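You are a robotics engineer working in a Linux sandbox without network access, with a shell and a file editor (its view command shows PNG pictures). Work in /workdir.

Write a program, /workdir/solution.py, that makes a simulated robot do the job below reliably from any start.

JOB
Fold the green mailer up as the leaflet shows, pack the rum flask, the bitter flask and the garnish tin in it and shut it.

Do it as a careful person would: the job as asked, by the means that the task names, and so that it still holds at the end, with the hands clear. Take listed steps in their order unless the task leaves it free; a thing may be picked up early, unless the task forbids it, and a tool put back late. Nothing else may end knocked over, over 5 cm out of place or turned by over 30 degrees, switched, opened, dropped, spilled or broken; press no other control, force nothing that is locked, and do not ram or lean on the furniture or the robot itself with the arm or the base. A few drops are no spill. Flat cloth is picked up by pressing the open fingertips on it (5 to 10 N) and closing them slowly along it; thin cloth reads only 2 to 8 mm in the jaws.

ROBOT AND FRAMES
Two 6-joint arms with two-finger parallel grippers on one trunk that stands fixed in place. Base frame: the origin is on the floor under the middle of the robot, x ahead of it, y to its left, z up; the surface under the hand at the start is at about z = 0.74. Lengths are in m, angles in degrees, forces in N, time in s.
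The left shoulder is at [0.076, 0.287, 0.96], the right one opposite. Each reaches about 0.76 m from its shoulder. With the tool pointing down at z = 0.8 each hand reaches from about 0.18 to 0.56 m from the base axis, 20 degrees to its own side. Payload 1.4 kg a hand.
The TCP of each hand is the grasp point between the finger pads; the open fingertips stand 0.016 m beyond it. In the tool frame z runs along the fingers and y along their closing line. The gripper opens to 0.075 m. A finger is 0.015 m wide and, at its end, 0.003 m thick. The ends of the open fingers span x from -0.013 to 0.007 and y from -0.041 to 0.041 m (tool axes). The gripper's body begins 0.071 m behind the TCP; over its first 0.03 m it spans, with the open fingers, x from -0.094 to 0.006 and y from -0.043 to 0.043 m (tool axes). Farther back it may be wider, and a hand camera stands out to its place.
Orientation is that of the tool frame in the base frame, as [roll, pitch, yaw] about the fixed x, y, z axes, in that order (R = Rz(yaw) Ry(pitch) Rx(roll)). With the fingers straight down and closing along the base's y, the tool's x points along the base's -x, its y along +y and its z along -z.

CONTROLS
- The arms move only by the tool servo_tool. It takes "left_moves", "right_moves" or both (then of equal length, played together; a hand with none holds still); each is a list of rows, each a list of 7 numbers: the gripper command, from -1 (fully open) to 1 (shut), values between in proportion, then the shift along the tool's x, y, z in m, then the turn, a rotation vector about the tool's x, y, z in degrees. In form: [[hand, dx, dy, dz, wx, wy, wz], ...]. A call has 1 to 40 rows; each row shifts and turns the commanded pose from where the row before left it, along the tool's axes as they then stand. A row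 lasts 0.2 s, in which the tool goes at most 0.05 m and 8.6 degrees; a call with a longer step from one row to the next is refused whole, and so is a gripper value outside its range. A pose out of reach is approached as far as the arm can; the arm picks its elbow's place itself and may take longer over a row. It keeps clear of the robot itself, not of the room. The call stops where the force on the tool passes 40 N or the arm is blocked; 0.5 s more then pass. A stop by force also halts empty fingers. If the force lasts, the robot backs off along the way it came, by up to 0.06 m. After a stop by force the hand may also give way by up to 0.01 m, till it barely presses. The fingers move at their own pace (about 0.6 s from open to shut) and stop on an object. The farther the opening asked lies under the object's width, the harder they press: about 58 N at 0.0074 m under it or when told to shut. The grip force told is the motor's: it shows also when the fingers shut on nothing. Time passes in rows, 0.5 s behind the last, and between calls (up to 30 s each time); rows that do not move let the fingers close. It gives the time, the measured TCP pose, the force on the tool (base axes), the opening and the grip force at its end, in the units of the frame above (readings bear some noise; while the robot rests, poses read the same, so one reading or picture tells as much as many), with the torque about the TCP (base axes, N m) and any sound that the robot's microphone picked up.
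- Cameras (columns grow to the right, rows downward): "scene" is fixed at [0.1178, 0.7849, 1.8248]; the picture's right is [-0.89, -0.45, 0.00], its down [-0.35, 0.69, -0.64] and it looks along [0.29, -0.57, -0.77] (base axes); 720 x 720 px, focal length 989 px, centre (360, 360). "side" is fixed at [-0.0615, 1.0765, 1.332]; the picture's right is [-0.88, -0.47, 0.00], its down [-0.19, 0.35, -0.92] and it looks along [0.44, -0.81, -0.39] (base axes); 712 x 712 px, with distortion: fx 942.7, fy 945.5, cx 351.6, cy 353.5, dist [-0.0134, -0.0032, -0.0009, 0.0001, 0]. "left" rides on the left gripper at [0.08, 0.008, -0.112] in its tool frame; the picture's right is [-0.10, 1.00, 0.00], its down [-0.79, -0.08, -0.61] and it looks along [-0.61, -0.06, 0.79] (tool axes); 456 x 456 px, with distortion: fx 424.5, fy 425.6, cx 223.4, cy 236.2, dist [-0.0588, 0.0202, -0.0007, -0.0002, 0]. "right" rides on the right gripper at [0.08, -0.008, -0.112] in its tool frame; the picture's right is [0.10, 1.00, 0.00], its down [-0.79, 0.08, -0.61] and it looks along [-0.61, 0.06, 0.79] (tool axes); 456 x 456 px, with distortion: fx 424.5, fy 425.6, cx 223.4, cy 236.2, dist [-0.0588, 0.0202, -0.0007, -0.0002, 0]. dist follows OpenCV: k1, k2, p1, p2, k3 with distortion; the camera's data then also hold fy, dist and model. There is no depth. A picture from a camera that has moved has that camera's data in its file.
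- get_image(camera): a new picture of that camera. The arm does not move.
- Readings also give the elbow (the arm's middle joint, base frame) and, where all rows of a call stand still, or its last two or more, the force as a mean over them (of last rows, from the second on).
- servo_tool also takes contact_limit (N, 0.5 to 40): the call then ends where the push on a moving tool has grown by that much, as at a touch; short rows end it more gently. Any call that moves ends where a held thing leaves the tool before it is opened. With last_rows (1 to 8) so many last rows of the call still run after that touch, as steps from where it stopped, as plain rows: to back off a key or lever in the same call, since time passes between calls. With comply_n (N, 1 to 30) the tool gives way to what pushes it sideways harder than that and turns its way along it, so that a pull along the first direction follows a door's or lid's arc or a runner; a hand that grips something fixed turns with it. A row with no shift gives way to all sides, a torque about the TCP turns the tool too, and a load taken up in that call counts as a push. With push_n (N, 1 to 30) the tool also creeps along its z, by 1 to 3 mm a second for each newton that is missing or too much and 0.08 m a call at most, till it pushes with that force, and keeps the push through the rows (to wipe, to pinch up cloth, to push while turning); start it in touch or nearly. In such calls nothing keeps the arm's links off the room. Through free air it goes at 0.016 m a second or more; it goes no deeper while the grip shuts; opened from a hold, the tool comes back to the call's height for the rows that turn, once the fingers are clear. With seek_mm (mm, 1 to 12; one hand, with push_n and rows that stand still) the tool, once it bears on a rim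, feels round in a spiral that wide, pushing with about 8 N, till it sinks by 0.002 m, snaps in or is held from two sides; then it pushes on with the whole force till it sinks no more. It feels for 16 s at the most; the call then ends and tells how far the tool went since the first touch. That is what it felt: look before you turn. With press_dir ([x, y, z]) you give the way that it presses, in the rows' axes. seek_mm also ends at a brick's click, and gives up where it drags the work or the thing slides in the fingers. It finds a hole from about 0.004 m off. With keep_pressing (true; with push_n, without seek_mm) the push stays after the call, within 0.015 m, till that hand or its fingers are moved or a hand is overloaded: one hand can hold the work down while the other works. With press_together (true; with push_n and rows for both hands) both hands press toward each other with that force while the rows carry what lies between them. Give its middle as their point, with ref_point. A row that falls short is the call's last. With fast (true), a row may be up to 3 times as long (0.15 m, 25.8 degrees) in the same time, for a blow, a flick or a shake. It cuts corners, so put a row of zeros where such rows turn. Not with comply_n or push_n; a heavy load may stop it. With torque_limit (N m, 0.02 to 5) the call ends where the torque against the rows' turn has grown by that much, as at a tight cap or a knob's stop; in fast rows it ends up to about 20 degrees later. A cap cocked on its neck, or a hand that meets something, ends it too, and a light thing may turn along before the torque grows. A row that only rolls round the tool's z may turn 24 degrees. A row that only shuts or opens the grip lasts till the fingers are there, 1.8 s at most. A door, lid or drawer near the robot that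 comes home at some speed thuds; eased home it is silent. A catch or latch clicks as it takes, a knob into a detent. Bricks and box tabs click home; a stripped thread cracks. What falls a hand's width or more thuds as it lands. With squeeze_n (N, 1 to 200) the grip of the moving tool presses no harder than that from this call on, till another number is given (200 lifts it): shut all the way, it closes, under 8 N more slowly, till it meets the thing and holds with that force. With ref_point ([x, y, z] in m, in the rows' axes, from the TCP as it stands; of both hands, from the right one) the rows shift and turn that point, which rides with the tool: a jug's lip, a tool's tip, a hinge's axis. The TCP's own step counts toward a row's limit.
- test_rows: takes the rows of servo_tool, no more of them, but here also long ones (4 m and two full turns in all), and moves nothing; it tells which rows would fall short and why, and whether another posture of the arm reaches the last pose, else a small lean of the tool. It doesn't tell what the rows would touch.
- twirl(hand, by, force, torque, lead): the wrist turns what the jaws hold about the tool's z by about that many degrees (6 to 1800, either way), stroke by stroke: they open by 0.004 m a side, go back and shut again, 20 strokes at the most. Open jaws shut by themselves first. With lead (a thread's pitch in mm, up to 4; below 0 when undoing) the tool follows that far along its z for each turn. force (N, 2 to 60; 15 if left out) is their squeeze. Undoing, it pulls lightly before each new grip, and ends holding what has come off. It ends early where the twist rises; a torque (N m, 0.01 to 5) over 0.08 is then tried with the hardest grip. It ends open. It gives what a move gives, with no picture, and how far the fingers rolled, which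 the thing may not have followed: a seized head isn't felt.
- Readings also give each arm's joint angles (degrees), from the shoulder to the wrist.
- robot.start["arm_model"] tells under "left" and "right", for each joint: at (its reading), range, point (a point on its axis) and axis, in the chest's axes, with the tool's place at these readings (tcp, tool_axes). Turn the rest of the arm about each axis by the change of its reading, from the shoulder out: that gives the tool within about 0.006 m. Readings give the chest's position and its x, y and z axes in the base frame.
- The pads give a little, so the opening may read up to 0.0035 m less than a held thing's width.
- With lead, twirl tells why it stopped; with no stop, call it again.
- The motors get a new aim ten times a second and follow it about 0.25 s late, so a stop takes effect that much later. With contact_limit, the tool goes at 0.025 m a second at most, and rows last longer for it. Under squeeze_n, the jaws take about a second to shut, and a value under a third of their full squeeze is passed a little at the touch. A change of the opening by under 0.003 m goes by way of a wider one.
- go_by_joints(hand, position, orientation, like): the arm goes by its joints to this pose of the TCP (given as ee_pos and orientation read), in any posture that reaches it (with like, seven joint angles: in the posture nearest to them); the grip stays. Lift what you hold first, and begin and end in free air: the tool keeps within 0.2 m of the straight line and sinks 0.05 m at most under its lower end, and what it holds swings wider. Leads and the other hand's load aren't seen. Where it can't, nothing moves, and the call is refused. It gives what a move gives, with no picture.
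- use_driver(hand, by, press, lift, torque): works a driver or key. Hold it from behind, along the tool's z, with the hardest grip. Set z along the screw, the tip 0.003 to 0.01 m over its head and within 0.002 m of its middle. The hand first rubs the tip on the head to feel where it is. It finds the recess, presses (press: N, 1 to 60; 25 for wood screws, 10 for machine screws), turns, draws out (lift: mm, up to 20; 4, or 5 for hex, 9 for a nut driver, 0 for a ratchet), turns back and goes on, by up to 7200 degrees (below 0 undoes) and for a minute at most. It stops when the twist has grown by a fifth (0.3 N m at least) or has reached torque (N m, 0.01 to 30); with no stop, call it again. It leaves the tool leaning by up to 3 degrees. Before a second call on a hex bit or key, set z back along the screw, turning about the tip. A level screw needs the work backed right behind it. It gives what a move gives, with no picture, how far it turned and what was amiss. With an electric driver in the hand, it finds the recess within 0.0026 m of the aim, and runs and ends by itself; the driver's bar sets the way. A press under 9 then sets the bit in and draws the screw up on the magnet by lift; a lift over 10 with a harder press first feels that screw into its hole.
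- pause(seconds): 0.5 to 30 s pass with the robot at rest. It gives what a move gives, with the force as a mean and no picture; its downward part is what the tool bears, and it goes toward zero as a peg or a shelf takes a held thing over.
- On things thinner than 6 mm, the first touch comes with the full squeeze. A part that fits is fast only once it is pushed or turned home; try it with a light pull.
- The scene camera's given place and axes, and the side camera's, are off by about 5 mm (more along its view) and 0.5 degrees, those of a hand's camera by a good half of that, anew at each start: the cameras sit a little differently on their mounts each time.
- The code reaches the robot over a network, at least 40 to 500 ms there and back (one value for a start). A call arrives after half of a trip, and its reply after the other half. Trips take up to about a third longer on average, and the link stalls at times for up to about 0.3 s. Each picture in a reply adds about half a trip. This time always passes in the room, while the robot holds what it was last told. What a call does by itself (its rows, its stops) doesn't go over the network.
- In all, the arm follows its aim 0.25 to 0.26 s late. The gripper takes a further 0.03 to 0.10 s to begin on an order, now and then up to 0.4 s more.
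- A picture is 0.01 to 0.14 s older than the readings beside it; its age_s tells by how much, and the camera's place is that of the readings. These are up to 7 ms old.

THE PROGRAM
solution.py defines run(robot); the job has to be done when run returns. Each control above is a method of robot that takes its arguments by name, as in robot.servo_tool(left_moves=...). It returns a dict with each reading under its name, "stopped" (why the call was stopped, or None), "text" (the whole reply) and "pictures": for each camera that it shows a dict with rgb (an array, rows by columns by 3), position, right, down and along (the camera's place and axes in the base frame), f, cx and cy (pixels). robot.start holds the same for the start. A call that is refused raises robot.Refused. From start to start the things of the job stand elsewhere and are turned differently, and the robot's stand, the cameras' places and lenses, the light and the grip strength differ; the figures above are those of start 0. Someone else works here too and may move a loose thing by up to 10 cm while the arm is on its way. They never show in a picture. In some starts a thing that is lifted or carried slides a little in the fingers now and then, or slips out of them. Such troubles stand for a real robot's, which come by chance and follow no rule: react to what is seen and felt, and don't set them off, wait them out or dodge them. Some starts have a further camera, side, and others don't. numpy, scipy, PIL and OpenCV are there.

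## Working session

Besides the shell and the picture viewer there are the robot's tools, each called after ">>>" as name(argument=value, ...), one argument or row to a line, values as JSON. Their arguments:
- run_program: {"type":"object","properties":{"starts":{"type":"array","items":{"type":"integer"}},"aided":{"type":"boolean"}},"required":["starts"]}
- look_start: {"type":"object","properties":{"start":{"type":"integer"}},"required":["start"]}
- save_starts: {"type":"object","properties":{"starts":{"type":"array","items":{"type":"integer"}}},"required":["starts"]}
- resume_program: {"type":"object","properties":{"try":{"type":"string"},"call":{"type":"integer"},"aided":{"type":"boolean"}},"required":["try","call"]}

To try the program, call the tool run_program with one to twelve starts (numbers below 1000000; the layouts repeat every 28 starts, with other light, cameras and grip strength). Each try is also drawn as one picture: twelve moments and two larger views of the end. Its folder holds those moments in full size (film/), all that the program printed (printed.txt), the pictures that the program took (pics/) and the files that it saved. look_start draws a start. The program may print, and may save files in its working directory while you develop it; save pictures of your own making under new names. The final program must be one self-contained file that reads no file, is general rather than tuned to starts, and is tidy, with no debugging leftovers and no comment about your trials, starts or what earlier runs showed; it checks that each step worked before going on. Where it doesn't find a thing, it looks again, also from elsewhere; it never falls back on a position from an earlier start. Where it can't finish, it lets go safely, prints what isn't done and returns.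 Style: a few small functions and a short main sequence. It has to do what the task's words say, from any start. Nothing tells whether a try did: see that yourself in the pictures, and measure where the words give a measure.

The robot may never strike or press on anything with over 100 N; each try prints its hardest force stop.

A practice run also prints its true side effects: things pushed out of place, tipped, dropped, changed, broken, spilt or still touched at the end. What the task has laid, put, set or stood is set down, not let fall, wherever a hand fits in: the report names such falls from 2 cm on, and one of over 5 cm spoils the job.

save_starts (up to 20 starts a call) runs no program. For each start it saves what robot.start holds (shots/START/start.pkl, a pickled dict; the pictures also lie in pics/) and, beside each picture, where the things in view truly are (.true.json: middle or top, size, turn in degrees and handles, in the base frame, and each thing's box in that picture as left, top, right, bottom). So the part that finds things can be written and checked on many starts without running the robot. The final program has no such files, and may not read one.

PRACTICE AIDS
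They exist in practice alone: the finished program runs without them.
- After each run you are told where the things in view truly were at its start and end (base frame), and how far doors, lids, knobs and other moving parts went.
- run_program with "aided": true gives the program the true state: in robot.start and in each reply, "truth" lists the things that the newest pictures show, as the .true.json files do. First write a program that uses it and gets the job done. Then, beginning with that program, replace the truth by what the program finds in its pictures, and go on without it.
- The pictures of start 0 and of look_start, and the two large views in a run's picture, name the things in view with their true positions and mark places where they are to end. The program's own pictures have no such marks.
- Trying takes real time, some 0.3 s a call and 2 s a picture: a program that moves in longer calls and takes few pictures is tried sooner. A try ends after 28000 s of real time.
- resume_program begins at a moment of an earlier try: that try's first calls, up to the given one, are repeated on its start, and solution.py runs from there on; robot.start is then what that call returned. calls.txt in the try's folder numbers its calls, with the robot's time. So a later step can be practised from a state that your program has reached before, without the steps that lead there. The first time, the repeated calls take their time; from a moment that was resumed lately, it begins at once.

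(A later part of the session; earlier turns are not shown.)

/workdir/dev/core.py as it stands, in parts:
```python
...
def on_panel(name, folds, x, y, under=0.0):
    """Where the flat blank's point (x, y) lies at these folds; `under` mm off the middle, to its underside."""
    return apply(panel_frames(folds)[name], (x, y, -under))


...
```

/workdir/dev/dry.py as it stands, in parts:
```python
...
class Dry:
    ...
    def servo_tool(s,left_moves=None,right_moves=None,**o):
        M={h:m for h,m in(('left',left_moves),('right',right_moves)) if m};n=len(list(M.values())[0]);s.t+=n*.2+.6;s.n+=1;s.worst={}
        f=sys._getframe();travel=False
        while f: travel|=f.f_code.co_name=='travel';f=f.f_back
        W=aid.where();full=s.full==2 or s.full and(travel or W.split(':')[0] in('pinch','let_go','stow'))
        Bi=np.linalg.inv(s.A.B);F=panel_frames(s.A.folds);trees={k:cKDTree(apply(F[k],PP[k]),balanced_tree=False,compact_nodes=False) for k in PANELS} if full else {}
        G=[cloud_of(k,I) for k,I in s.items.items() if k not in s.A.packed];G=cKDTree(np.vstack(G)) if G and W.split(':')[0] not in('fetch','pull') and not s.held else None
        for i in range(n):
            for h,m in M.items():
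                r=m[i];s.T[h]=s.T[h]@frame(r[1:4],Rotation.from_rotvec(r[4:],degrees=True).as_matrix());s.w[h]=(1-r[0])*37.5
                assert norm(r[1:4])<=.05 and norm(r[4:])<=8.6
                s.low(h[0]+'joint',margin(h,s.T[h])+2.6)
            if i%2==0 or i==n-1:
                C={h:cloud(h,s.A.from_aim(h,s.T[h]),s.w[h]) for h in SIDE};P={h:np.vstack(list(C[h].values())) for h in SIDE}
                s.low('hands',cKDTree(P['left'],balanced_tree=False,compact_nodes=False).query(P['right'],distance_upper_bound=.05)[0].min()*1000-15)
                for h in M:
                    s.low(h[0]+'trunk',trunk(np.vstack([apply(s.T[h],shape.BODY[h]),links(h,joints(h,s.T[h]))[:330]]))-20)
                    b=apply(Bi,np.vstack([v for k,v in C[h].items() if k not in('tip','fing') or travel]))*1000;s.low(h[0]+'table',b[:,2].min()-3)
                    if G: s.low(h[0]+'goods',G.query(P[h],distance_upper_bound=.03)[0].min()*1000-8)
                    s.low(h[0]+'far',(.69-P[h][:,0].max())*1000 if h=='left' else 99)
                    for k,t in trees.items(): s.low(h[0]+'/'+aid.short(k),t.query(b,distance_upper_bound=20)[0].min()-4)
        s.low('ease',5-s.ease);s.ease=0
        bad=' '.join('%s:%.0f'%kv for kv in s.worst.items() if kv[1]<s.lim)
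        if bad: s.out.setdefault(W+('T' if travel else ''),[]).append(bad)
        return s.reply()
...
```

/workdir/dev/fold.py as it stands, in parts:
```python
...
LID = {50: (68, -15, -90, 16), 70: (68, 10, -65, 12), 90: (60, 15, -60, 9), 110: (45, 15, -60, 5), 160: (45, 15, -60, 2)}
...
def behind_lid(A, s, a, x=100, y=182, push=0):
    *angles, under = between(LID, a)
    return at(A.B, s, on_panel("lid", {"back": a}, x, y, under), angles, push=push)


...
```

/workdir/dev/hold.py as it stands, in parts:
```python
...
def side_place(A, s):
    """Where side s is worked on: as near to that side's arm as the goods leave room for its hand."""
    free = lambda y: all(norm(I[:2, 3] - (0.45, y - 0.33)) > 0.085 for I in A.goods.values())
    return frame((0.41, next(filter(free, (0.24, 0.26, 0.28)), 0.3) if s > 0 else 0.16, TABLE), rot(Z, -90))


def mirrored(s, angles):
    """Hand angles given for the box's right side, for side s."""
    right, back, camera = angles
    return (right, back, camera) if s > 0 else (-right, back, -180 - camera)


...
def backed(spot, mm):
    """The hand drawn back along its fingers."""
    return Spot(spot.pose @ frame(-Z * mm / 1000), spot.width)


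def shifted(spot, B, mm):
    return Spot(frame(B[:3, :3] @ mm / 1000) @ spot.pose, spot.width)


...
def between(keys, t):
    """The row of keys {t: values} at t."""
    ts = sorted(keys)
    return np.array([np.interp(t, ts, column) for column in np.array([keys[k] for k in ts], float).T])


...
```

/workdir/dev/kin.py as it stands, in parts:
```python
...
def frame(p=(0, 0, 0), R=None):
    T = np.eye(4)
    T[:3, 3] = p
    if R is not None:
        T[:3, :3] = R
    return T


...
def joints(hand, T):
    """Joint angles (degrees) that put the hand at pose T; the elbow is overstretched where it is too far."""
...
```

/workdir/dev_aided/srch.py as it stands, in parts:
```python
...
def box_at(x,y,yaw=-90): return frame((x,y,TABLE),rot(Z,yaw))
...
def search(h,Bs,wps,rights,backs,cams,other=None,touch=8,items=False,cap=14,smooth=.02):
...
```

```bash
cd /workdir; grep -n "def " dev/steps_aided.py; grep -n -A16 "def stand_back\|def nudge_back\|def straighten" dev/steps_aided.py | head -60
```

```text
9:def mirrored(s, angles):
15:def at(B, s, tip, angles, width=0.0, finger=None, push=(0, 0, 0)):
21:def backed(spot, mm, width=None):
26:def raised(spot, mm, width=None):
30:def shifted(spot, B, mm):
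34:def between(keys, t):
40:def about(point, axis, deg):
45:def park(A, *hands):
49:def pin(A, h, spot, force=20):
56:def unpin(A, h, mm=40):
61:def crease_frame(B, name):
66:def ratchet(A, h, name, x, camera):
85:def pinch_low(A, h, x, camera):
100:def carry(A, h, goal):
109:def let_go_wall(A, h, lean=20):
119:def pinch_wall(A, h, x, camera, lean=20):
132:def raise_back(A):
161:def hover(A, s):
166:def pin_side(A, s):
173:def behind_lid(A, a, x=100, y=182, off=0, force=0, s=1):
178:def overbend_back(A):
193:def hold_front(A, s, force=10):
210:def fold_ear(A, s, wall):
212:    def behind(a, off=0):
226:def stand_back(A, s):
237:def let_go_front(A, s):
243:def wait(A, t):
247:def polar(x, z, r, deg):
251:def tip_box(A, s, edge, deg):
259:def roll_side(A, s):
277:def latch(A, s):
301:def item_frame(A, name):
307:def pack(A, name, x):
332:def fold_wing(A, s, end=168):
334:    def behind(a, off=0, give=True):
347:def crease_flap(A, h='left', end=95, hold=5):
361:def shut(A, h='left'):
364:    def F(g, phi, f=0, off=0, s=37, most=20):
226:def stand_back(A, s):
227-    h = HAND[s]; P = lambda a: behind_lid(A, a, s=s)
228-    a0 = min(A.folds['back'], 84) - 6
229-    out = shifted(P(a0), A.B, (65 * s, 0, 0))
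230-    A.travel({h: backed(out, 40)}); A.move({h: [out, P(a0)]}, step=20)
231-    A.move({h: [P(89)]}, step=6, settle=2); rep(A, 'pushed', h[0], 'back', 'lid')
232-    A.folds['back'] = 87
233-    A.move({h: [P(78)]}, step=10); A.move({h: [shifted(A.spot[h], A.B, (85 * s, 0, 0))]})
234-    hover(A, s); snap(A); rep(A, 'rest', '', 'back', NAME[s] + 'back ear', NAME[s] + 'front ear'); look(A)
235-
236-
237-def let_go_front(A, s):
238-    h = HAND[s]
239-    A.move({h: [Spot(A.spot[h].pose, 0)]}, step=8); A.jaws(h, 30)
240-    A.move({h: [backed(A.spot[h], 70)]}); hover(A, s); A.folds['front'] = 84; snap(A); rep(A, 'let go', '', 'front', 'back'); look(A)
241-
242-
```

```bash
cd /workdir; cat > /tmp/s1.py <<'E'
import sys;sys.path[:0]=['/workdir/dev','/workdir']
from srch import *
from fold import *
import srch
B=box_at(.41,.16)
class A: pass
A.B=B
for a in (72,78,89):
  for dx in (0,-65):
    s=shifted(behind_lid(A,-1,a),B,(dx,0,0));print(a,dx,joints('left',s.pose).round(),joints('left',backed(s,40).pose).round())
fo=lambda a:{'back':a,'front':88,'left back ear':90,'left front ear':90,'right outer':90,'right top':90,'right inner':90}
wps=[dict(tip=on_panel('lid',{'back':a},-100,182,9)+(dx,0,0),folds=fo(max(a,84)),on=['lid','left wing'],sign=1) for a,dx in((76,-65),(76,0),(89,0))]
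srch.search('left',[box_at(.40,.16),box_at(.42,.16)],wps,range(-75,-14,10),range(-5,46,10),range(-240,61,20),touch=12,cap=12)
wps=[dict(tip=on_panel('lid',{'back':a},100,182,9)+(dx,0,0),folds=fo(max(a,84)),on=['lid','right wing'],sign=1) for a,dx in((76,65),(76,0),(89,0))]
srch.search('right',[box_at(.40,.24),box_at(.415,.30)],wps,range(15,76,10),range(-5,46,10),range(-240,61,20),touch=12,cap=12)
E
python3 /tmp/s1.py
```

```text
72 0 [-13.  86.  -7. 137.  28. -54.] [-17.  85. -17. 154.  31. -60.]
72 -65 [-20.  87. -22. 160.  33. -64.] [-23.  86. -33. 176.  35. -68.]
78 0 [-13.  85.  -0. 130.  30. -53.] [-17.  84. -11. 147.  33. -58.]
78 -65 [-20.  86. -15. 153.  35. -62.] [-23.  84. -27. 169.  37. -67.]
89 0 [-12.  83.  12. 119.  35. -51.] [-16.  81.   0. 136.  37. -56.]
89 -65 [-20.  84.  -3. 140.  39. -61.] [-23.  82. -15. 157.  41. -65.]
   [-165.   96.  121.] (-15, -5, 0) 23 joint [[-15, 41, 77, 61, 74, 74], [-15, 45, 69, 65, 74, 75]]
   [-100.   96.  121.] (-15, -5, 0) 17 body ['', '']
   [-100.   68.  127.] (-15, 5, 0) 10 touch ['', '']
   [165.  96. 121.] (75, 25, 20) 21 joint [[25, 52, 82, -6, 23, -30], [30, 61, 66, -6, 27, -23]]
   [100.  96. 121.] (75, 25, 20) 13 joint [[31, 59, 72, -10, 28, -21], [35, 71, 47, -2, 32, -17]]
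   [100.  68. 127.] (75, 45, 40) 16 touch ['', '']
```

```bash
cd /workdir; python3 - <<'E'
h=open('dev/hold.py').read()
i=h.index('    free = lambda y');j=h.index('def mirrored(')
h=h[:i]+'''    y = max([0.24] + [I[1, 3] + 0.38 for I in A.goods.values() if I[0, 3] < 0.56])
    return frame((0.41, min(y, 0.3) if s > 0 else 0.16, TABLE), rot(Z, -90))


'''+h[j:]
open('dev/hold.py','w').write(h)
f=open('dev/fold.py').read()
f=f.replace('''    *angles, under = between(LID, a)
''','''    *angles, under = between(LID, a) if s > 0 else (18, 5, -180, 7)
''')
open('dev/fold.py','w').write(f)
E
sed -i "s/in('pinch','let_go','stow')/in('pinch','let_go','stow','stand_back','reach_behind_lid')/" dev/dry.py
(python3 dev/dry.py 26 7 > /tmp/a.txt & python3 dev/dry.py 13 0 > /tmp/b.txt; wait); cat /tmp/a.txt /tmp/b.txt
```

```text
== 26 314 calls 731 s l-35/0/180 l-35/0/180 l-35/0/180
   raise_back:59 ltable:1
   raise_back:60 ltable:1
   overbend_back:103 ease:-2
   fold_ear:121T ease:1 | ease:-5
   fold_ear:122 ease:-2 | ease:-4
   fold_ear:123 ease:2
   reach_behind_lid:84<stand_back:136T ease:2
   fold_wing:203 ease:-2
   crease_flap:227 ease:-1
== 7 313 calls 719 s l-35/0/180 l-35/0/180 l-35/0/180
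   reach_behind_lid:85<overbend_back:97 ease:2
   overbend_back:98 ease:2
   overbend_back:99 ease:1
   overbend_back:103 ease:-7
   fold_ear:121T ease:-1 | ease:-5
   fold_ear:122 ease:-4 | ease:-4
   fold_ear:123 ease:2 | ease:2
== 13 313 calls 729 s l-35/-10/180 l-35/0/180 l-35/0/180
   raise_back:59 ltable:1
   raise_back:60 ltable:1
   reach_behind_lid:85<overbend_back:97 ease:-4
   overbend_back:98 ease:-4
   overbend_back:99 ease:-7
   overbend_back:100 ease:-5
   overbend_back:103 ease:-14
   fold_ear:121T ease:-5 | ease:-5
   fold_ear:122 ease:-11 | ease:-4
   fold_ear:123 ease:-4 | ease:2
   reach_behind_lid:85<stand_back:136 ease:-2
   stand_back:137 ease:-1
   stand_back:139 ease:-2
   roll_side:164 ease:1
   latch:177 ease:-4
   latch:178 ease:-4
   latch:179 ease:-4
   latch:180 ease:-4
   latch:183 ease:-1
   reach_behind_lid:84<stand_back:136T ease:2
   fold_wing:203 ease:-2
   crease_flap:227 ease:-1
== 0 318 calls 741 s l35/0/180 l-35/0/180 l-35/0/180 pull g 83
   overbend_back:103 ease:-2
   fold_ear:121T ease:1 | ease:-5
   fold_ear:122 ease:-2 | ease:-4
   fold_ear:123 ease:2
```

>>> run_program(
  starts=[26,1,0,6,15,19],
  aided=true,
)

```text
start 26: the program ran to its end; ended at 567 s after 270 calls; force stops 0; side effects: none; picture: runs/062_start26/film.png
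truly, at the start (base frame, m): green mailer middle [0.434, 0.072, 0.741], turned -97.0 degrees; rum flask middle [0.603, -0.36, 0.76], turned 101.0 degrees; green mailer inside top [0.437, 0.071, 0.743], turned -97.0 degrees; bitter flask middle [0.585, -0.27, 0.76], turned 97.0 degrees; garnish tin middle [0.567, -0.18, 0.759], turned 104.0 degrees; green mailer front wall middle [0.346, 0.082, 0.741], turned to 0.0 degrees (shut 90.0, open 0.0); green mailer right front ear middle [0.334, -0.038, 0.741], turned to -0.0 degrees (shut 90.0, open 0.0); green mailer left front ear middle [0.361, 0.201, 0.741], turned to -0.0 degrees (shut 90.0, open 0.0); green mailer right outer wall middle [0.419, -0.058, 0.741], turned to -0.0 degrees (shut 90.0, open 0.0); green mailer right wall top middle [0.415, -0.092, 0.741], turned to 0.0 degrees (shut 90.0, open 0.0); green mailer right inner wall middle [0.411, -0.126, 0.741], turned to 0.0 degrees (shut 90.0, open 0.0); green mailer left outer wall middle [0.448, 0.201, 0.741], turned to -0.0 degrees (shut 90.0, open 0.0); green mailer back wall middle [0.521, 0.062, 0.741], turned to -0.0 degrees (shut 90.0, open 0.0); green mailer right back ear middle [0.506, -0.057, 0.741], turned to 0.0 degrees (shut 90.0, open 0.0); green mailer left wall top middle [0.452, 0.235, 0.741], turned to 0.0 degrees (shut 90.0, open 0.0); green mailer left inner wall middle [0.456, 0.269, 0.741], turned to 0.0 degrees (shut 90.0, open 0.0)
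truly, at the end (base frame, m): green mailer middle [0.424, 0.314, 0.742], turned -2.0 degrees; rum flask middle [0.603, -0.36, 0.76], turned 101.0 degrees; green mailer inside top [0.424, 0.318, 0.743], turned -2.0 degrees; bitter flask middle [0.585, -0.27, 0.76], turned 97.0 degrees; garnish tin middle [0.567, -0.18, 0.759], turned 104.0 degrees; green mailer left lid wing middle [0.32, 0.493, 0.742], turned to 0.6 degrees (shut 90.0, open 0.0); green mailer left back ear middle [0.307, 0.405, 0.742], turned to 0.6 degrees (shut 90.0, open 0.0); green mailer lid middle [0.431, 0.488, 0.742], turned to 0.2 degrees (shut 90.0, open 0.0); green mailer tuck flap middle [0.434, 0.569, 0.752], turned to 20.1 degrees (shut 90.0, open 0.0); green mailer left wall top middle [0.259, 0.32, 0.741], turned to -0.0 degrees (shut 90.0, open 0.0); green mailer left outer wall middle [0.294, 0.319, 0.742], turned to -0.1 degrees (shut 90.0, open 0.0); green mailer left inner wall middle [0.225, 0.321, 0.741], turned to -0.0 degrees (shut 90.0, open 0.0); green mailer back wall middle [0.427, 0.402, 0.742], turned to -0.0 degrees (shut 90.0, open 0.0); green mailer left front ear middle [0.302, 0.243, 0.765], turned to 0.0 degrees (shut 90.0, open 0.0); green mailer right lid wing middle [0.541, 0.485, 0.742], turned to 0.3 degrees (shut 90.0, open 0.0); goods board middle [0.585, -0.27, 0.745], turned 11.0 degrees
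truly, parts that move: green mailer front wall turns from 90 (shut) to 0 (open) degrees: 0 at the start, 0 to 90.8 on the way, 51.8 at the end; green mailer right front ear turns from 90 (shut) to 0 (open) degrees: -0 at the start, -0 to -0 on the way, -0 at the end; green mailer left front ear turns from 90 (shut) to 0 (open) degrees: -0 at the start, -0 to -0 on the way, 0 at the end; green mailer right outer wall turns from 90 (shut) to 0 (open) degrees: -0 at the start, -0.1 to 0.3 on the way, 0 at the end; green mailer right wall top turns from 90 (shut) to 0 (open) degrees: 0 at the start, -0.1 to 0 on the way, -0 at the end; green mailer right inner wall turns from 90 (shut) to 0 (open) degrees: 0 at the start, 0 to 0 on the way, -0 at the end; green mailer left outer wall turns from 90 (shut) to 0 (open) degrees: -0 at the start, -0.2 to 0.8 on the way, -0.1 at the end; green mailer back wall turns from 90 (shut) to 0 (open) degrees: -0 at the start, -0.1 to 2.3 on the way, -0 at the end
While trying to crease the tuck flap: stopped in row 12 (left hand): the held thing left the tool; the commanded pose is now the measured one.
While trying to crease the tuck flap: stopped in row 11 (left hand): the held thing left the tool; the commanded pose is now the measured one.
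While trying to raise the back wall: stopped in row 12 (left hand): the held thing left the tool; the commanded pose is now the measured one.
While trying to raise the back wall: stopped in row 11 (left hand): the held thing left the tool; the commanded pose is now the measured one.
While trying to raise the back wall: stopped in row 11 (left hand): the held thing left the tool; the commanded pose is now the measured one.
While trying to raise the back wall: stopped in row 11 (left hand): the held thing left the tool; the commanded pose is now the measured one.
TROUBLE 4 could not raise the back wall

start 1: the program ran to its end; ended at 432 s after 193 calls; force stops 0; side effects: none; picture: runs/062_start1/film.png
truly, at the start (base frame, m): green mailer middle [0.439, 0.292, 0.741], turned -46.0 degrees; rum flask middle [0.405, -0.092, 0.76], turned -15.0 degrees; green mailer inside top [0.442, 0.294, 0.743], turned -46.0 degrees; bitter flask middle [0.494, -0.116, 0.76], turned -19.0 degrees; garnish tin middle [0.583, -0.141, 0.759], turned -12.0 degrees; green mailer front wall middle [0.376, 0.231, 0.741], turned to 0.0 degrees (shut 90.0, open 0.0); green mailer left front ear middle [0.294, 0.318, 0.741], turned to -0.0 degrees (shut 90.0, open 0.0); green mailer right front ear middle [0.46, 0.145, 0.741], turned to -0.0 degrees (shut 90.0, open 0.0); green mailer left outer wall middle [0.349, 0.385, 0.741], turned to -0.0 degrees (shut 90.0, open 0.0); green mailer right outer wall middle [0.529, 0.198, 0.741], turned to -0.0 degrees (shut 90.0, open 0.0); green mailer left wall top middle [0.325, 0.411, 0.741], turned to 0.0 degrees (shut 90.0, open 0.0); green mailer back wall middle [0.503, 0.353, 0.741], turned to -0.0 degrees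 (shut 90.0, open 0.0); green mailer right wall top middle [0.554, 0.173, 0.741], turned to 0.0 degrees (shut 90.0, open 0.0); green mailer left inner wall middle [0.301, 0.435, 0.741], turned to 0.0 degrees (shut 90.0, open 0.0); green mailer left back ear middle [0.419, 0.438, 0.741], turned to 0.0 degrees (shut 90.0, open 0.0); green mailer right inner wall middle [0.577, 0.148, 0.741], turned to 0.0 degrees (shut 90.0, open 0.0)
truly, at the end (base frame, m): green mailer middle [0.508, 0.357, 0.742], turned -50.0 degrees; rum flask middle [0.405, -0.092, 0.76], turned -15.0 degrees; green mailer inside top [0.511, 0.36, 0.743], turned -50.0 degrees; bitter flask middle [0.494, -0.116, 0.76], turned -19.0 degrees; garnish tin middle [0.583, -0.141, 0.759], turned -12.0 degrees; green mailer left front ear middle [0.371, 0.399, 0.764], turned to 0.0 degrees (shut 90.0, open 0.0); green mailer left inner wall middle [0.379, 0.509, 0.742], turned to -0.0 degrees (shut 90.0, open 0.0); green mailer left wall top middle [0.401, 0.483, 0.742], turned to -0.0 degrees (shut 90.0, open 0.0); green mailer left outer wall middle [0.423, 0.456, 0.742], turned to 0.0 degrees (shut 90.0, open 0.0); green mailer left back ear middle [0.496, 0.505, 0.742], turned to 0.3 degrees (shut 90.0, open 0.0); green mailer front wall middle [0.449, 0.307, 0.764], turned to 47.4 degrees (shut 90.0, open 0.0); goods board middle [0.494, -0.116, 0.745], turned -105.0 degrees; green mailer left lid wing middle [0.569, 0.555, 0.742], turned to 0.1 degrees (shut 90.0, open 0.0); green mailer back wall middle [0.575, 0.414, 0.742], turned to -0.0 degrees (shut 90.0, open 0.0); green mailer right front ear middle [0.527, 0.216, 0.764], turned to 0.0 degrees (shut 90.0, open 0.0); green mailer lid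 middle [0.641, 0.47, 0.742], turned to 0.0 degrees (shut 90.0, open 0.0)
truly, parts that move: green mailer front wall turns from 90 (shut) to 0 (open) degrees: 0 at the start, 0 to 84.9 on the way, 47.4 at the end; green mailer left front ear turns from 90 (shut) to 0 (open) degrees: -0 at the start, -0 to -0 on the way, 0 at the end; green mailer right front ear turns from 90 (shut) to 0 (open) degrees: -0 at the start, -0 to -0 on the way, 0 at the end; green mailer left outer wall turns from 90 (shut) to 0 (open) degrees: -0 at the start, -0.2 to 0.7 on the way, 0 at the end; green mailer right outer wall turns from 90 (shut) to 0 (open) degrees: -0 at the start, -0.2 to 0.6 on the way, 0 at the end; green mailer left wall top turns from 90 (shut) to 0 (open) degrees: 0 at the start, -0.1 to 0 on the way, -0 at the end; green mailer back wall turns from 90 (shut) to 0 (open) degrees: -0 at the start, -0.1 to 2.2 on the way, -0 at the end; green mailer right wall top turns from 90 (shut) to 0 (open) degrees: 0 at the start, -0.1 to 0 on the way, -0 at the end
While trying to crease the tuck flap: stopped in row 12 (left hand): the held thing left the tool; the commanded pose is now the measured one.
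While trying to crease the tuck flap: stopped in row 12 (left hand): the held thing left the tool; the commanded pose is now the measured one.
While trying to crease the tuck flap: stopped in row 12 (left hand): the held thing left the tool; the commanded pose is now the measured one.
While trying to crease the tuck flap: stopped in row 12 (left hand): the held thing left the tool; the commanded pose is now the measured one.
TROUBLE 3 could not crease the tuck flap

start 0: the program ran to its end; ended at 362 s after 172 calls; force stops 0; side effects: none; picture: runs/062_start0/film.png
truly, at the start (base frame, m): green mailer middle [0.439, 0.19, 0.741], turned -125.0 degrees; rum flask middle [0.498, -0.172, 0.76], turned 4.0 degrees; green mailer inside top [0.442, 0.188, 0.743], turned -125.0 degrees; bitter flask middle [0.59, -0.165, 0.76], turned 0.0 degrees; garnish tin middle [0.682, -0.159, 0.759], turned 7.0 degrees; green mailer right inner wall middle [0.326, 0.027, 0.741], turned to 0.0 degrees (shut 90.0, open 0.0); green mailer right front ear middle [0.299, 0.141, 0.741], turned to -0.0 degrees (shut 90.0, open 0.0); green mailer right wall top middle [0.345, 0.055, 0.741], turned to 0.0 degrees (shut 90.0, open 0.0); green mailer right back ear middle [0.442, 0.043, 0.741], turned to 0.0 degrees (shut 90.0, open 0.0); green mailer right outer wall middle [0.365, 0.084, 0.741], turned to -0.0 degrees (shut 90.0, open 0.0); green mailer right lid wing middle [0.52, 0.0, 0.741], turned to 0.0 degrees (shut 90.0, open 0.0); goods board middle [0.59, -0.165, 0.745], turned -86.0 degrees; green mailer front wall middle [0.367, 0.24, 0.741], turned to 0.0 degrees (shut 90.0, open 0.0); green mailer back wall middle [0.511, 0.14, 0.741],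 turned to -0.0 degrees (shut 90.0, open 0.0); green mailer lid middle [0.582, 0.091, 0.741], turned to -0.0 degrees (shut 90.0, open 0.0); green mailer left front ear middle [0.436, 0.338, 0.741], turned to -0.0 degrees (shut 90.0, open 0.0)
truly, at the end (base frame, m): green mailer middle [0.505, 0.14, 0.742], turned -125.0 degrees; rum flask middle [0.498, -0.172, 0.76], turned 4.0 degrees; green mailer inside top [0.508, 0.138, 0.743], turned -125.0 degrees; bitter flask middle [0.59, -0.165, 0.76], turned 0.0 degrees; garnish tin middle [0.682, -0.159, 0.759], turned 7.0 degrees; green mailer left front ear middle [0.51, 0.283, 0.763], turned to -0.0 degrees (shut 90.0, open 0.0); green mailer right inner wall middle [0.391, -0.023, 0.742], turned to -0.0 degrees (shut 90.0, open 0.0); green mailer right wall top middle [0.411, 0.005, 0.742], turned to -0.1 degrees (shut 90.0, open 0.0); green mailer front wall middle [0.441, 0.185, 0.764], turned to 46.6 degrees (shut 90.0, open 0.0); goods board middle [0.59, -0.165, 0.745], turned -86.0 degrees; green mailer right outer wall middle [0.431, 0.034, 0.742], turned to 0.1 degrees (shut 90.0, open 0.0); green mailer right back ear middle [0.507, -0.008, 0.742], turned to 0.1 degrees (shut 90.0, open 0.0); green mailer left wall top middle [0.599, 0.276, 0.742], turned to -0.1 degrees (shut 90.0, open 0.0); green mailer left inner wall middle [0.619, 0.304, 0.742], turned to -0.0 degrees (shut 90.0, open 0.0); green mailer left outer wall middle [0.579, 0.247, 0.742], turned to 0.1 degrees (shut 90.0, open 0.0); green mailer right front ear middle [0.373, 0.086, 0.763], turned to 0.0 degrees (shut 90.0, open 0.0)
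truly, parts that move: green mailer right inner wall turns from 90 (shut) to 0 (open) degrees: 0 at the start, -0.1 to 0 on the way, -0 at the end; green mailer right front ear turns from 90 (shut) to 0 (open) degrees: -0 at the start, -0 to -0 on the way, 0 at the end; green mailer right wall top turns from 90 (shut) to 0 (open) degrees: 0 at the start, -0.1 to 0 on the way, -0.1 at the end; green mailer right back ear turns from 90 (shut) to 0 (open) degrees: 0 at the start, 0 to 0.1 on the way, 0.1 at the end; green mailer right outer wall turns from 90 (shut) to 0 (open) degrees: -0 at the start, -0.1 to 0.5 on the way, 0.1 at the end; green mailer right lid wing turns from 90 (shut) to 0 (open) degrees: 0 at the start, 0 to 0.2 on the way, 0.2 at the end; green mailer front wall turns from 90 (shut) to 0 (open) degrees: 0 at the start, 0 to 84.8 on the way, 46.6 at the end; green mailer back wall turns from 90 (shut) to 0 (open) degrees: -0 at the start, -0.1 to 2.8 on the way, -0 at the end
While trying to crease the tuck flap: stopped in row 12 (left hand): the held thing left the tool; the commanded pose is now the measured one.
While trying to crease the tuck flap: stopped in row 12 (left hand): the held thing left the tool; the commanded pose is now the measured one.
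While trying to crease the tuck flap: stopped in row 11 (left hand): the held thing left the tool; the commanded pose is now the measured one.
While trying to crease the tuck flap: stopped in row 13 (left hand): the held thing left the tool; the commanded pose is now the measured one.
TROUBLE 3 could not crease the tuck flap

start 6: the program ran to its end; ended at 334 s after 169 calls; force stops 0; side effects: none; picture: runs/062_start6/film.png
truly, at the start (base frame, m): green mailer middle [0.396, -0.02, 0.741], turned -69.0 degrees; rum flask middle [0.341, -0.348, 0.76], turned -26.0 degrees; green mailer inside top [0.399, -0.019, 0.743], turned -69.0 degrees; bitter flask middle [0.424, -0.388, 0.76], turned -30.0 degrees; garnish tin middle [0.506, -0.429, 0.759], turned -23.0 degrees; green mailer front wall middle [0.313, -0.051, 0.741], turned to 0.0 degrees (shut 90.0, open 0.0); green mailer left front ear middle [0.272, 0.062, 0.741], turned to -0.0 degrees (shut 90.0, open 0.0); goods board middle [0.424, -0.388, 0.745], turned -116.0 degrees; green mailer left outer wall middle [0.35, 0.101, 0.741], turned to -0.0 degrees (shut 90.0, open 0.0); green mailer right front ear middle [0.357, -0.163, 0.741], turned to -0.0 degrees (shut 90.0, open 0.0); green mailer left wall top middle [0.338, 0.134, 0.741], turned to 0.0 degrees (shut 90.0, open 0.0); green mailer left inner wall middle [0.326, 0.166, 0.741], turned to 0.0 degrees (shut 90.0, open 0.0); green mailer right outer wall middle [0.441, -0.142, 0.741], turned to -0.0 degrees (shut 90.0, open 0.0); green mailer back wall middle [0.478, 0.01, 0.741], turned to -0.0 degrees (shut 90.0, open 0.0); green mailer left back ear middle [0.435, 0.122, 0.741], turned to 0.0 degrees (shut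 90.0, open 0.0); green mailer right inner wall middle [0.465, -0.207, 0.741], turned to 0.0 degrees (shut 90.0, open 0.0)
truly, at the end (base frame, m): green mailer middle [0.431, -0.006, 0.742], turned -71.0 degrees; rum flask middle [0.341, -0.348, 0.76], turned -26.0 degrees; green mailer inside top [0.435, -0.005, 0.743], turned -71.0 degrees; bitter flask middle [0.424, -0.388, 0.76], turned -30.0 degrees; garnish tin middle [0.506, -0.429, 0.759], turned -23.0 degrees; green mailer right front ear middle [0.395, -0.145, 0.761], turned to -0.0 degrees (shut 90.0, open 0.0); goods board middle [0.424, -0.388, 0.745], turned -116.0 degrees; green mailer right inner wall middle [0.495, -0.195, 0.743], turned to -0.0 degrees (shut 90.0, open 0.0); green mailer right wall top middle [0.484, -0.162, 0.742], turned to -0.0 degrees (shut 90.0, open 0.0); green mailer right outer wall middle [0.473, -0.129, 0.742], turned to 0.7 degrees (shut 90.0, open 0.0); green mailer front wall middle [0.356, -0.032, 0.762], turned to 41.2 degrees (shut 90.0, open 0.0); green mailer right back ear middle [0.552, -0.092, 0.742], turned to 0.2 degrees (shut 90.0, open 0.0); green mailer left inner wall middle [0.367, 0.182, 0.742], turned to 0.0 degrees (shut 90.0, open 0.0); green mailer left front ear middle [0.318, 0.082, 0.761], turned to 0.0 degrees (shut 90.0, open 0.0); green mailer left wall top middle [0.378, 0.15, 0.742], turned to 0.0 degrees (shut 90.0, open 0.0); green mailer back wall middle [0.515, 0.022, 0.742], turned to 0.0 degrees (shut 90.0, open 0.0)
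truly, parts that move: green mailer front wall turns from 90 (shut) to 0 (open) degrees: 0 at the start, 0 to 70.1 on the way, 41.2 at the end; green mailer left front ear turns from 90 (shut) to 0 (open) degrees: -0 at the start, -0 to -0 on the way, 0 at the end; green mailer left outer wall turns from 90 (shut) to 0 (open) degrees: -0 at the start, -0 to 0.2 on the way, 0.2 at the end; green mailer right front ear turns from 90 (shut) to 0 (open) degrees: -0 at the start, -0 to -0 on the way, -0 at the end; green mailer left wall top turns from 90 (shut) to 0 (open) degrees: 0 at the start, 0 to 0.1 on the way, 0 at the end; green mailer left inner wall turns from 90 (shut) to 0 (open) degrees: 0 at the start, 0 to 0 on the way, 0 at the end; green mailer right outer wall turns from 90 (shut) to 0 (open) degrees: -0 at the start, -0 to 0.8 on the way, 0.7 at the end; green mailer back wall turns from 90 (shut) to 0 (open) degrees: -0 at the start, -0.1 to 2 on the way, 0 at the end
While trying to crease the front wall: stopped in row 10 (left hand): the held thing left the tool; the commanded pose is now the measured one.
While trying to crease the tuck flap: stopped in row 12 (left hand): the held thing left the tool; the commanded pose is now the measured one.
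While trying to crease the tuck flap: the front wall is not between the fingers.
While trying to crease the tuck flap: stopped in row 4 (left hand): the held thing left the tool; the commanded pose is now the measured one.
While trying to crease the tuck flap: stopped in row 4 (left hand): the held thing left the tool; the commanded pose is now the measured one.
TROUBLE 3 could not crease the tuck flap

start 15: the program ran to its end; ended at 335 s after 161 calls; force stops 1, the hardest at 40 N; side effects: none; picture: runs/062_start15/film.png
truly, at the start (base frame, m): green mailer middle [0.462, 0.293, 0.741], turned -4.0 degrees; rum flask middle [0.569, -0.016, 0.76], turned -128.0 degrees; green mailer inside top [0.463, 0.297, 0.743], turned -4.0 degrees; bitter flask middle [0.512, -0.088, 0.76], turned -132.0 degrees; garnish tin middle [0.455, -0.16, 0.759], turned -125.0 degrees; green mailer left front ear middle [0.337, 0.214, 0.741], turned to -0.0 degrees (shut 90.0, open 0.0); green mailer left wall top middle [0.298, 0.304, 0.741], turned to 0.0 degrees (shut 90.0, open 0.0); green mailer left inner wall middle [0.264, 0.306, 0.741], turned to 0.0 degrees (shut 90.0, open 0.0); green mailer left outer wall middle [0.333, 0.301, 0.741], turned to -0.0 degrees (shut 90.0, open 0.0); green mailer front wall middle [0.457, 0.206, 0.741], turned to 0.0 degrees (shut 90.0, open 0.0); green mailer left back ear middle [0.348, 0.387, 0.741], turned to 0.0 degrees (shut 90.0, open 0.0); green mailer back wall middle [0.468, 0.381, 0.741], turned to -0.0 degrees (shut 90.0, open 0.0); green mailer right front ear middle [0.577, 0.199, 0.741], turned to -0.0 degrees (shut 90.0, open 0.0); green mailer left lid wing middle [0.363, 0.475, 0.741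], turned to 0.0 degrees (shut 90.0, open 0.0); green mailer right outer wall middle [0.592, 0.285, 0.741], turned to -0.0 degrees (shut 90.0, open 0.0); green mailer lid middle [0.473, 0.468, 0.741], turned to -0.0 degrees (shut 90.0, open 0.0)
truly, at the end (base frame, m): green mailer middle [0.463, 0.326, 0.741], turned -5.0 degrees; rum flask middle [0.569, -0.016, 0.76], turned -128.0 degrees; green mailer inside top [0.464, 0.33, 0.743], turned -5.0 degrees; bitter flask middle [0.512, -0.088, 0.76], turned -132.0 degrees; garnish tin middle [0.455, -0.16, 0.759], turned -125.0 degrees; green mailer left lid wing middle [0.37, 0.51, 0.742], turned to 0.2 degrees (shut 90.0, open 0.0); green mailer left back ear middle [0.352, 0.424, 0.742], turned to 0.3 degrees (shut 90.0, open 0.0); green mailer left inner wall middle [0.265, 0.345, 0.742], turned to -0.0 degrees (shut 90.0, open 0.0); green mailer left wall top middle [0.299, 0.342, 0.742], turned to -0.0 degrees (shut 90.0, open 0.0); green mailer left outer wall middle [0.334, 0.338, 0.742], turned to 0.0 degrees (shut 90.0, open 0.0); green mailer lid middle [0.48, 0.5, 0.742], turned to 0.1 degrees (shut 90.0, open 0.0); green mailer back wall middle [0.472, 0.414, 0.741], turned to -0.0 degrees (shut 90.0, open 0.0); green mailer left front ear middle [0.337, 0.259, 0.762], turned to 0.0 degrees (shut 90.0, open 0.0); green mailer tuck flap middle [0.488, 0.582, 0.742], turned to 0.0 degrees (shut 90.0, open 0.0); goods board middle [0.512, -0.088, 0.745], turned 142.0 degrees; green mailer front wall middle [0.456, 0.247, 0.763], turned to 42.6 degrees (shut 90.0, open 0.0)
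truly, parts that move: green mailer left front ear turns from 90 (shut) to 0 (open) degrees: -0 at the start, -0 to -0 on the way, 0 at the end; green mailer left wall top turns from 90 (shut) to 0 (open) degrees: 0 at the start, 0 to 0 on the way, -0 at the end; green mailer left inner wall turns from 90 (shut) to 0 (open) degrees: 0 at the start, 0 to 0 on the way, -0 at the end; green mailer left outer wall turns from 90 (shut) to 0 (open) degrees: -0 at the start, -0.1 to 0.4 on the way, 0 at the end; green mailer front wall turns from 90 (shut) to 0 (open) degrees: 0 at the start, 0 to 84.8 on the way, 42.6 at the end; green mailer left back ear turns from 90 (shut) to 0 (open) degrees: 0 at the start, 0 to 0.3 on the way, 0.3 at the end; green mailer back wall turns from 90 (shut) to 0 (open) degrees: -0 at the start, -0.1 to 1 on the way, -0 at the end; green mailer right front ear turns from 90 (shut) to 0 (open) degrees: -0 at the start, -0 to -0 on the way, -0 at the end
While trying to crease the tuck flap: stopped in row 12 (left hand): the held thing left the tool; the commanded pose is now the measured one.
While trying to crease the tuck flap: stopped in row 4 (left hand): the held thing left the tool; the commanded pose is now the measured one.
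While trying to crease the tuck flap: stopped in row 4 (left hand): the held thing left the tool; the commanded pose is now the measured one.
While trying to crease the tuck flap: stopped in row 2 (left hand): the force on the tool passed its limit at 40 N (the readings are from after the stop); the commanded pose is now the measured one.
TROUBLE 3 could not crease the tuck flap

start 19: the program crashed; ended at 450 s after 169 calls; force stops 0; side effects: none; picture: runs/062_start19/film.png
truly, at the start (base frame, m): green mailer middle [0.485, 0.241, 0.741], turned -112.0 degrees; rum flask middle [0.752, -0.112, 0.76], turned 179.0 degrees; green mailer inside top [0.489, 0.239, 0.743], turned -112.0 degrees; bitter flask middle [0.66, -0.11, 0.76], turned 175.0 degrees; garnish tin middle [0.568, -0.108, 0.759], turned -178.0 degrees; green mailer right front ear middle [0.36, 0.163, 0.741], turned to -0.0 degrees (shut 90.0, open 0.0); green mailer right wall top middle [0.423, 0.089, 0.741], turned to 0.0 degrees (shut 90.0, open 0.0); green mailer right outer wall middle [0.436, 0.121, 0.741], turned to -0.0 degrees (shut 90.0, open 0.0); green mailer right inner wall middle [0.41, 0.057, 0.741], turned to 0.0 degrees (shut 90.0, open 0.0); green mailer front wall middle [0.404, 0.274, 0.741], turned to 0.0 degrees (shut 90.0, open 0.0); green mailer right back ear middle [0.52, 0.097, 0.741], turned to 0.0 degrees (shut 90.0, open 0.0); green mailer back wall middle [0.567, 0.208, 0.741], turned to -0.0 degrees (shut 90.0, open 0.0); green mailer left front ear middle [0.451, 0.385, 0.741], turned to -0.0 degrees (shut 90.0, open 0.0); green mailer right lid wing middle [0.605, 0.073, 0.741], turned to 0.0 degrees (shut 90.0, open 0.0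); goods board middle [0.66, -0.11, 0.745], turned 89.0 degrees; green mailer left outer wall middle [0.535, 0.361, 0.741], turned to -0.0 degrees (shut 90.0, open 0.0)
truly, at the end (base frame, m): green mailer middle [0.485, 0.241, 0.741], turned -112.0 degrees; rum flask middle [0.752, -0.112, 0.76], turned 179.0 degrees; green mailer inside top [0.489, 0.239, 0.743], turned -112.0 degrees; bitter flask middle [0.66, -0.11, 0.76], turned 175.0 degrees; garnish tin middle [0.568, -0.108, 0.759], turned -178.0 degrees; green mailer left front ear middle [0.451, 0.385, 0.741], turned to -0.0 degrees (shut 90.0, open 0.0); green mailer front wall middle [0.404, 0.274, 0.741], turned to 0.0 degrees (shut 90.0, open 0.0); green mailer left wall top middle [0.548, 0.394, 0.741], turned to 0.0 degrees (shut 90.0, open 0.0); green mailer left outer wall middle [0.535, 0.361, 0.741], turned to -0.0 degrees (shut 90.0, open 0.0); green mailer left inner wall middle [0.561, 0.425, 0.741], turned to 0.0 degrees (shut 90.0, open 0.0); green mailer right inner wall middle [0.41, 0.057, 0.741], turned to 0.0 degrees (shut 90.0, open 0.0); green mailer right front ear middle [0.36, 0.163, 0.741], turned to -0.0 degrees (shut 90.0, open 0.0); green mailer right wall top middle [0.423, 0.089, 0.741], turned to 0.0 degrees (shut 90.0, open 0.0); green mailer left back ear middle [0.611, 0.319, 0.741], turned to 0.0 degrees (shut 90.0, open 0.0); goods board middle [0.66, -0.11, 0.745], turned 89.0 degrees
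truly, parts that move: green mailer right front ear turns from 90 (shut) to 0 (open) degrees: -0 at the start, -0 to -0 on the way, -0 at the end; green mailer right wall top turns from 90 (shut) to 0 (open) degrees: 0 at the start, 0 to 0 on the way, 0 at the end; green mailer right outer wall turns from 90 (shut) to 0 (open) degrees: -0 at the start, -0 to -0 on the way, -0 at the end; green mailer right inner wall turns from 90 (shut) to 0 (open) degrees: 0 at the start, 0 to 0 on the way, 0 at the end; green mailer front wall turns from 90 (shut) to 0 (open) degrees: 0 at the start, 0 to 0 on the way, 0 at the end; green mailer right back ear turns from 90 (shut) to 0 (open) degrees: 0 at the start, 0 to 0 on the way, 0 at the end; green mailer back wall turns from 90 (shut) to 0 (open) degrees: -0 at the start, -0 to -0 on the way, -0 at the end; green mailer left front ear turns from 90 (shut) to 0 (open) degrees: -0 at the start, -0 to -0 on the way, -0 at the end
Traceback (most recent call last):
  File "solution.py", line 4, in run
    drive(robot,fix=True)
    ~~~~~^^^^^^^^^^^^^^^^
  File "/workdir/dev/aid.py", line 97, in drive
    A=setup(robot,resume,fix)
  File "/workdir/dev/aid.py", line 90, in setup
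    A.__init__(L);A.calls=0;L.A=A;calibrate(A);T=true_box(truth_of(A));A.W=np.eye(4) if T is None else A.B@inv(T);log('world',gap(np.eye(4),A.W).round(1),A.last['clock'])
                                  ~~~~~~~~~^^^
  File "/workdir/dev/eyes.py", line 159, in calibrate
    raise Trouble("the cameras could not be matched with the arms")
core.Trouble: the cameras could not be matched with the arms
```

```bash
cd /workdir; cut -c1-190 runs/062_start1/log.txt | head -90; echo; cat runs/062_start19/log.txt | grep -v spot
```

```text
moved [ 0.   0.  -0.  -0.2 -0.1  0. ] 0.99 253 [10, 12]
adjust [  3.55 -25.65   7.8   -0.09  -0.68  -2.23] [-3.65  0.11  0.43  5.27 -1.15  0.95  0.03  0.13  0.1  -0.64 -0.12  0.72] [ 3.16 -0.19 -0.23 -1.84  0.52  2.78  0.3  -0.    0.11 -1.99  0.2
world [ 0.   0.   3.3 -7.9 -4.8  0. ] 148.6
#56  l[-228 37 196]e[3 -1 2]F[1 4 1]w75.0 
== stage 1 find the goods call 57 t 156
spot -55 0.72 [ 0.4   -0.084  0.75 ] -0.83
spot 55 0.83 [ 0.49  -0.103  0.75 ] -0.83
spot 0 0.86 [ 0.581 -0.114  0.75 ] -0.41
== stage 2 crease the front wall call 60 t 159
#61 ratchet:27 r[310 -498 195]e[0 0 0]F[-3 0 0]w74.8 
#62 ratchet:28 l[-37 -87 62]e[-2 0 2]F[1 0 1]w75.0 
  look ratchet:29 v3 n606 sh0.99 err[1.0 -0.1 -0.1] fr:0>-0(1)/0
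#66 ratchet:33 l[-35 -89 10]e[0 -2 2]F[0 1 1]w75.0 
#67 ratchet:34 l[-36 -88 3]e[-1 -1 4]F[-1 -3 13]w74.7 
#68 ratchet:35 l[-36 -90 2]e[-1 -2 1]F[2 2 19]w74.7 
#69 ratchet:36 l[-36 -88 2]e[-1 -3 1]F[1 -2 20]w66.9 
#70 ratchet:38 l[-36 -71 17]e[-1 5 -7]F[0 -4 7]w44.9 fr=5 
#71 ratchet:39 l[-35 -83 26]e[0 -5 4]F[3 0 8]w74.5 
#72 ratchet:40 l[-35 -87 29]e[0 0 -1]F[2 1 -1]w75.0 
  look ratchet:42 v3 n553 sh0.98 err[2.3 -1.2 -0.2] fr:7>4(1)/5
#76 ratchet:33 l[-34 -86 9]e[1 2 1]F[0 0 2]w75.0 
#77 ratchet:34 l[-35 -87 3]e[0 0 4]F[-2 -1 14]w74.9 
#78 ratchet:35 l[-34 -88 2]e[1 -1 1]F[-1 2 19]w74.7 
#79 ratchet:36 l[-36 -87 2]e[-1 -2 1]F[0 -2 19]w65.4 
#80 ratchet:38 l[-35 -71 17]e[0 5 -6]F[-1 -4 9]w45.2 fr=7 
#81 ratchet:39 l[-34 -82 26]e[1 -6 4]F[4 0 8]w74.4 
#82 ratchet:40 l[-36 -88 32]e[-1 0 2]F[3 1 -2]w75.1 
  look ratchet:42 v3 n550 sh0.99 err[2.1 -0.6 -0.1] fr:11>6(1)/7
#86 ratchet:33 l[-36 -88 12]e[-1 -1 3]F[-1 -1 2]w75.1 
#87 ratchet:34 l[-36 -87 3]e[-1 0 4]F[0 -1 10]w75.0 
#88 ratchet:35 l[-35 -89 2]e[0 -2 1]F[3 4 19]w74.5 
#89 ratchet:36 l[-36 -88 2]e[-1 -3 1]F[0 -3 19]w66.8 
#90 ratchet:38 l[-35 -71 16]e[0 6 -7]F[-1 -3 10]w44.7 
#91 ratchet:39 l[-35 -83 26]e[0 -5 4]F[3 0 9]w74.3 
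#92 ratchet:40 l[-35 -89 30]e[0 -1 0]F[3 1 -3]w74.7 
  look ratchet:42 v3 n546 sh0.97 err[2.1 -0.8 -0.2] fr:13>7(1)/8
#96 ratchet:33 l[-34 -88 9]e[1 -1 0]F[0 1 1]w74.7 
#97 ratchet:34 l[-36 -88 3]e[-1 0 4]F[1 -1 11]w74.7 
#98 ratchet:35 l[-35 -90 2]e[0 -2 1]F[3 3 20]w74.6 
#99 ratchet:36 l[-36 -88 2]e[-1 -3 1]F[-1 -4 20]w65.1 
#100 ratchet:38 l[-36 -76 21]e[-1 0 -2]F[1 -5 14]w58.5 fr=47 
#101 ratchet:39 l[-37 -83 26]e[-2 -6 4]F[3 1 7]w74.0 fr=19 
#102 ratchet:40 l[-36 -89 29]e[-1 -1 -1]F[3 1 0]w74.7 
  look ratchet:42 v3 n546 sh0.95 err[2.0 -1.1 -0.2] fr:14>19(1)/19
#106 ratchet:33 l[-35 -89 8]e[0 -1 -1]F[0 1 1]w74.7 
#107 ratchet:34 l[-36 -88 3]e[-1 -1 4]F[-2 -1 14]w74.4 
#108 ratchet:35 l[-35 -90 2]e[0 -3 1]F[1 2 23]w74.3 
#109 ratchet:36 l[-36 -88 2]e[-1 -3 1]F[1 -2 23]w62.4 box[-2 -3 0|0 0 0] 
#110 ratchet:38 l[-36 -76 21]e[-1 -2 -1]F[4 -1 13]w55.1 fr=60 
#111 ratchet:39 l[-35 -83 26]e[0 -7 5]F[3 0 11]w74.3 fr=28 
#112 ratchet:40 l[-36 -89 30]e[-1 -2 0]F[2 1 0]w74.8 
  look ratchet:42 v3 n650 sh0.80 err[2.8 -0.3 -0.1] fr:26>26(1)/28
#116 ratchet:43 l[-35 -89 87]e[0 -1 -3]F[-1 0 -2]w74.8 box[-3 0 0|0 0 0] 
== stage 3 crease the tuck flap call 117 t 295
#118 bring:151 r[310 -498 196]e[0 0 0]F[0 -1 0]w74.8 box[-3 0 0|0 0 0] 
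#119 pinch:92 l[-35 -89 61]e[0 -1 1]F[-1 0 0]w74.8 box[-3 0 0|0 0 0] 
  look pinch:93 v3 n708 sh0.80 err[2.3 -0.1 -0.1] fr:26>26(1)/28
#123 pinch:96 l[-35 -90 36]e[0 -3 1]F[-1 1 2]w74.8 
#124 pinch:97 l[-35 -90 6]e[0 -2 1]F[-2 -1 2]w74.8 
#125 pinch:98 l[-36 -89 6]e[-1 -1 0]F[-1 -1 1]w53.8 box[-2 -4 0|0 0 0] 
#126 pinch:100 l[-36 -88 24]e[-1 1 0]F[2 0 2]w24.6 fr=50 box[-2 -3 0|0 0 1] 
#127 pinch:101 l[-36 -62 40]e[-1 -2 -2]F[-1 -1 1]w4.2 fr=83 bk=2 box[-1 -2 2|-2 0 0] stopped in row 12 (left hand): the held thing left the tool; the commanded pose is now the measured one
While trying to crease the tuck flap: stopped in row 12 (left hand): the held thing left the tool; the commanded pose is now the measured one.
#128 get_clear:20 l[-36 -62 41]e[0 -1 0]F[2 1 -1]w24.3 fr=46 box[-1 26 2|-1 0 -1] 
#129 get_clear:21 l[-36 -61 130]e[0 0 -1]F[0 -1 -1]w24.3 fr=43 bk=0 box[-1 26 0|0 0 -1] 
#130 get_clear:20 r[311 -499 196]e[0 0 0]F[0 1 0]w74.8 box[-1 26 0|0 0 -1] 
#131 get_clear:21 r[323 -522 279]e[0 -1 0]F[-2 -1 -2]w74.8 box[-1 26 0|0 0 -1] 
#132  l[-234 35 192]e[-1 -1 -3]F[0 4 1]w74.9 box[-1 26 0|0 0 -1] 
#133  r[309 -499 195]e[-2 -1 0]F[2 0 1]w74.8 box[-1 26 0|0 0 -1] 
  look  v3 n803 sh0.89 err[3.4 0.3 -0.1] fr:26>42(2)/43
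#137 bring:151 r[316 -520 195]e[-2 -1 -1]F[2 0 -1]w74.8 box[-3 0 0|0 0 0] 
#138 pinch:92 l[-34 -88 76]e[1 2 1]F[0 0 2]w50.0 box[-4 0 0|0 0 0] 
  look pinch:93 v3 n658 sh0.91 err[1.6 0.8 -0.1] fr:42>42(1)/43
#142 pinch:96 l[-33 -89 51]e[2 1 0]F[2 3 -1]w50.0 
#143 pinch:97 l[-35 -90 23]e[0 0 2]F[-1 -1 3]w50.0 
#144 pinch:98 l[-35 -90 22]e[0 0 1]F[0 0 0]w30.3 
#145 pinch:100 l[-35 -89 23]e[0 0 1]F[-2 -2 5]w26.8 fr=45 
#146 pinch:101 l[-34 -63 40]e[1 -4 -2]F[3 1 0]w3.9 fr=84 bk=2 box[-1 -2 2|-2 0 1] stopped in row 12 (left hand): the held thing left the tool; the commanded pose is now the measured one
While trying to crease the tuck flap: stopped in row 12 (left hand): the held thing left the tool; the commanded pose is now the measured one.
#147 get_clear:20 l[-36 -65 39]e[-2 -2 -1]F[-2 0 1]w24.3 fr=48 box[-2 23 1|-1 0 0] 
#148 get_clear:21 l[-35 -64 129]e[0 -1 -1]F[-3 -3 -2]w24.2 fr=45 bk=-0 box[-2 23 0|0 0 0] 
#149 get_clear:20 r[318 -521 195]e[1 -1 0]F[1 1 0]w74.8 box[-2 23 0|0 0 0] 
#150 get_clear:21 r[333 -542 277]e[3 0 -1]F[-3 -1 -3]w74.8 box[-2 23 0|0 0 0] 
#151  l[-235 6 192]e[-2 0 -2]F[0 1 0]w74.8 box[-2 24 0|0 0 0] 
#152  r[320 -520 196]e[1 0 1]F[2 1 2]w74.8 box[-2 24 0|0 0 0] 
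  look  v3 n796 sh0.92 err[2.9 0.6 0.0] fr:42>45(1)/45
#156 bring:151 r[323 -541 196]e[0 0 1]F[1 0 0]w74.8 box[-3 -1 0|0 0 0] 
#157 pinch:92 l[-36 -91 78]e[-1 -2 0]F[-2 -1 1]w47.9 box[-3 -1 0|0 0 0] 
  look pinch:93 v3 n655 sh0.91 err[1.6 1.2 -0.1] fr:45>44(1)/45
#161 pinch:96 l[-35 -93 52]e[0 -4 0]F[-1 0 2]w47.9 

moved [ 0.  0.  0. -0.  0.  0.] 0.0 0 [12, 12]
moved [0. 0. 0. 0. 0. 0.] 0.0 0 [12, 12]
moved [ 0.  0.  0. -0.  0.  0.] 0.0 0 [12, 12]
```

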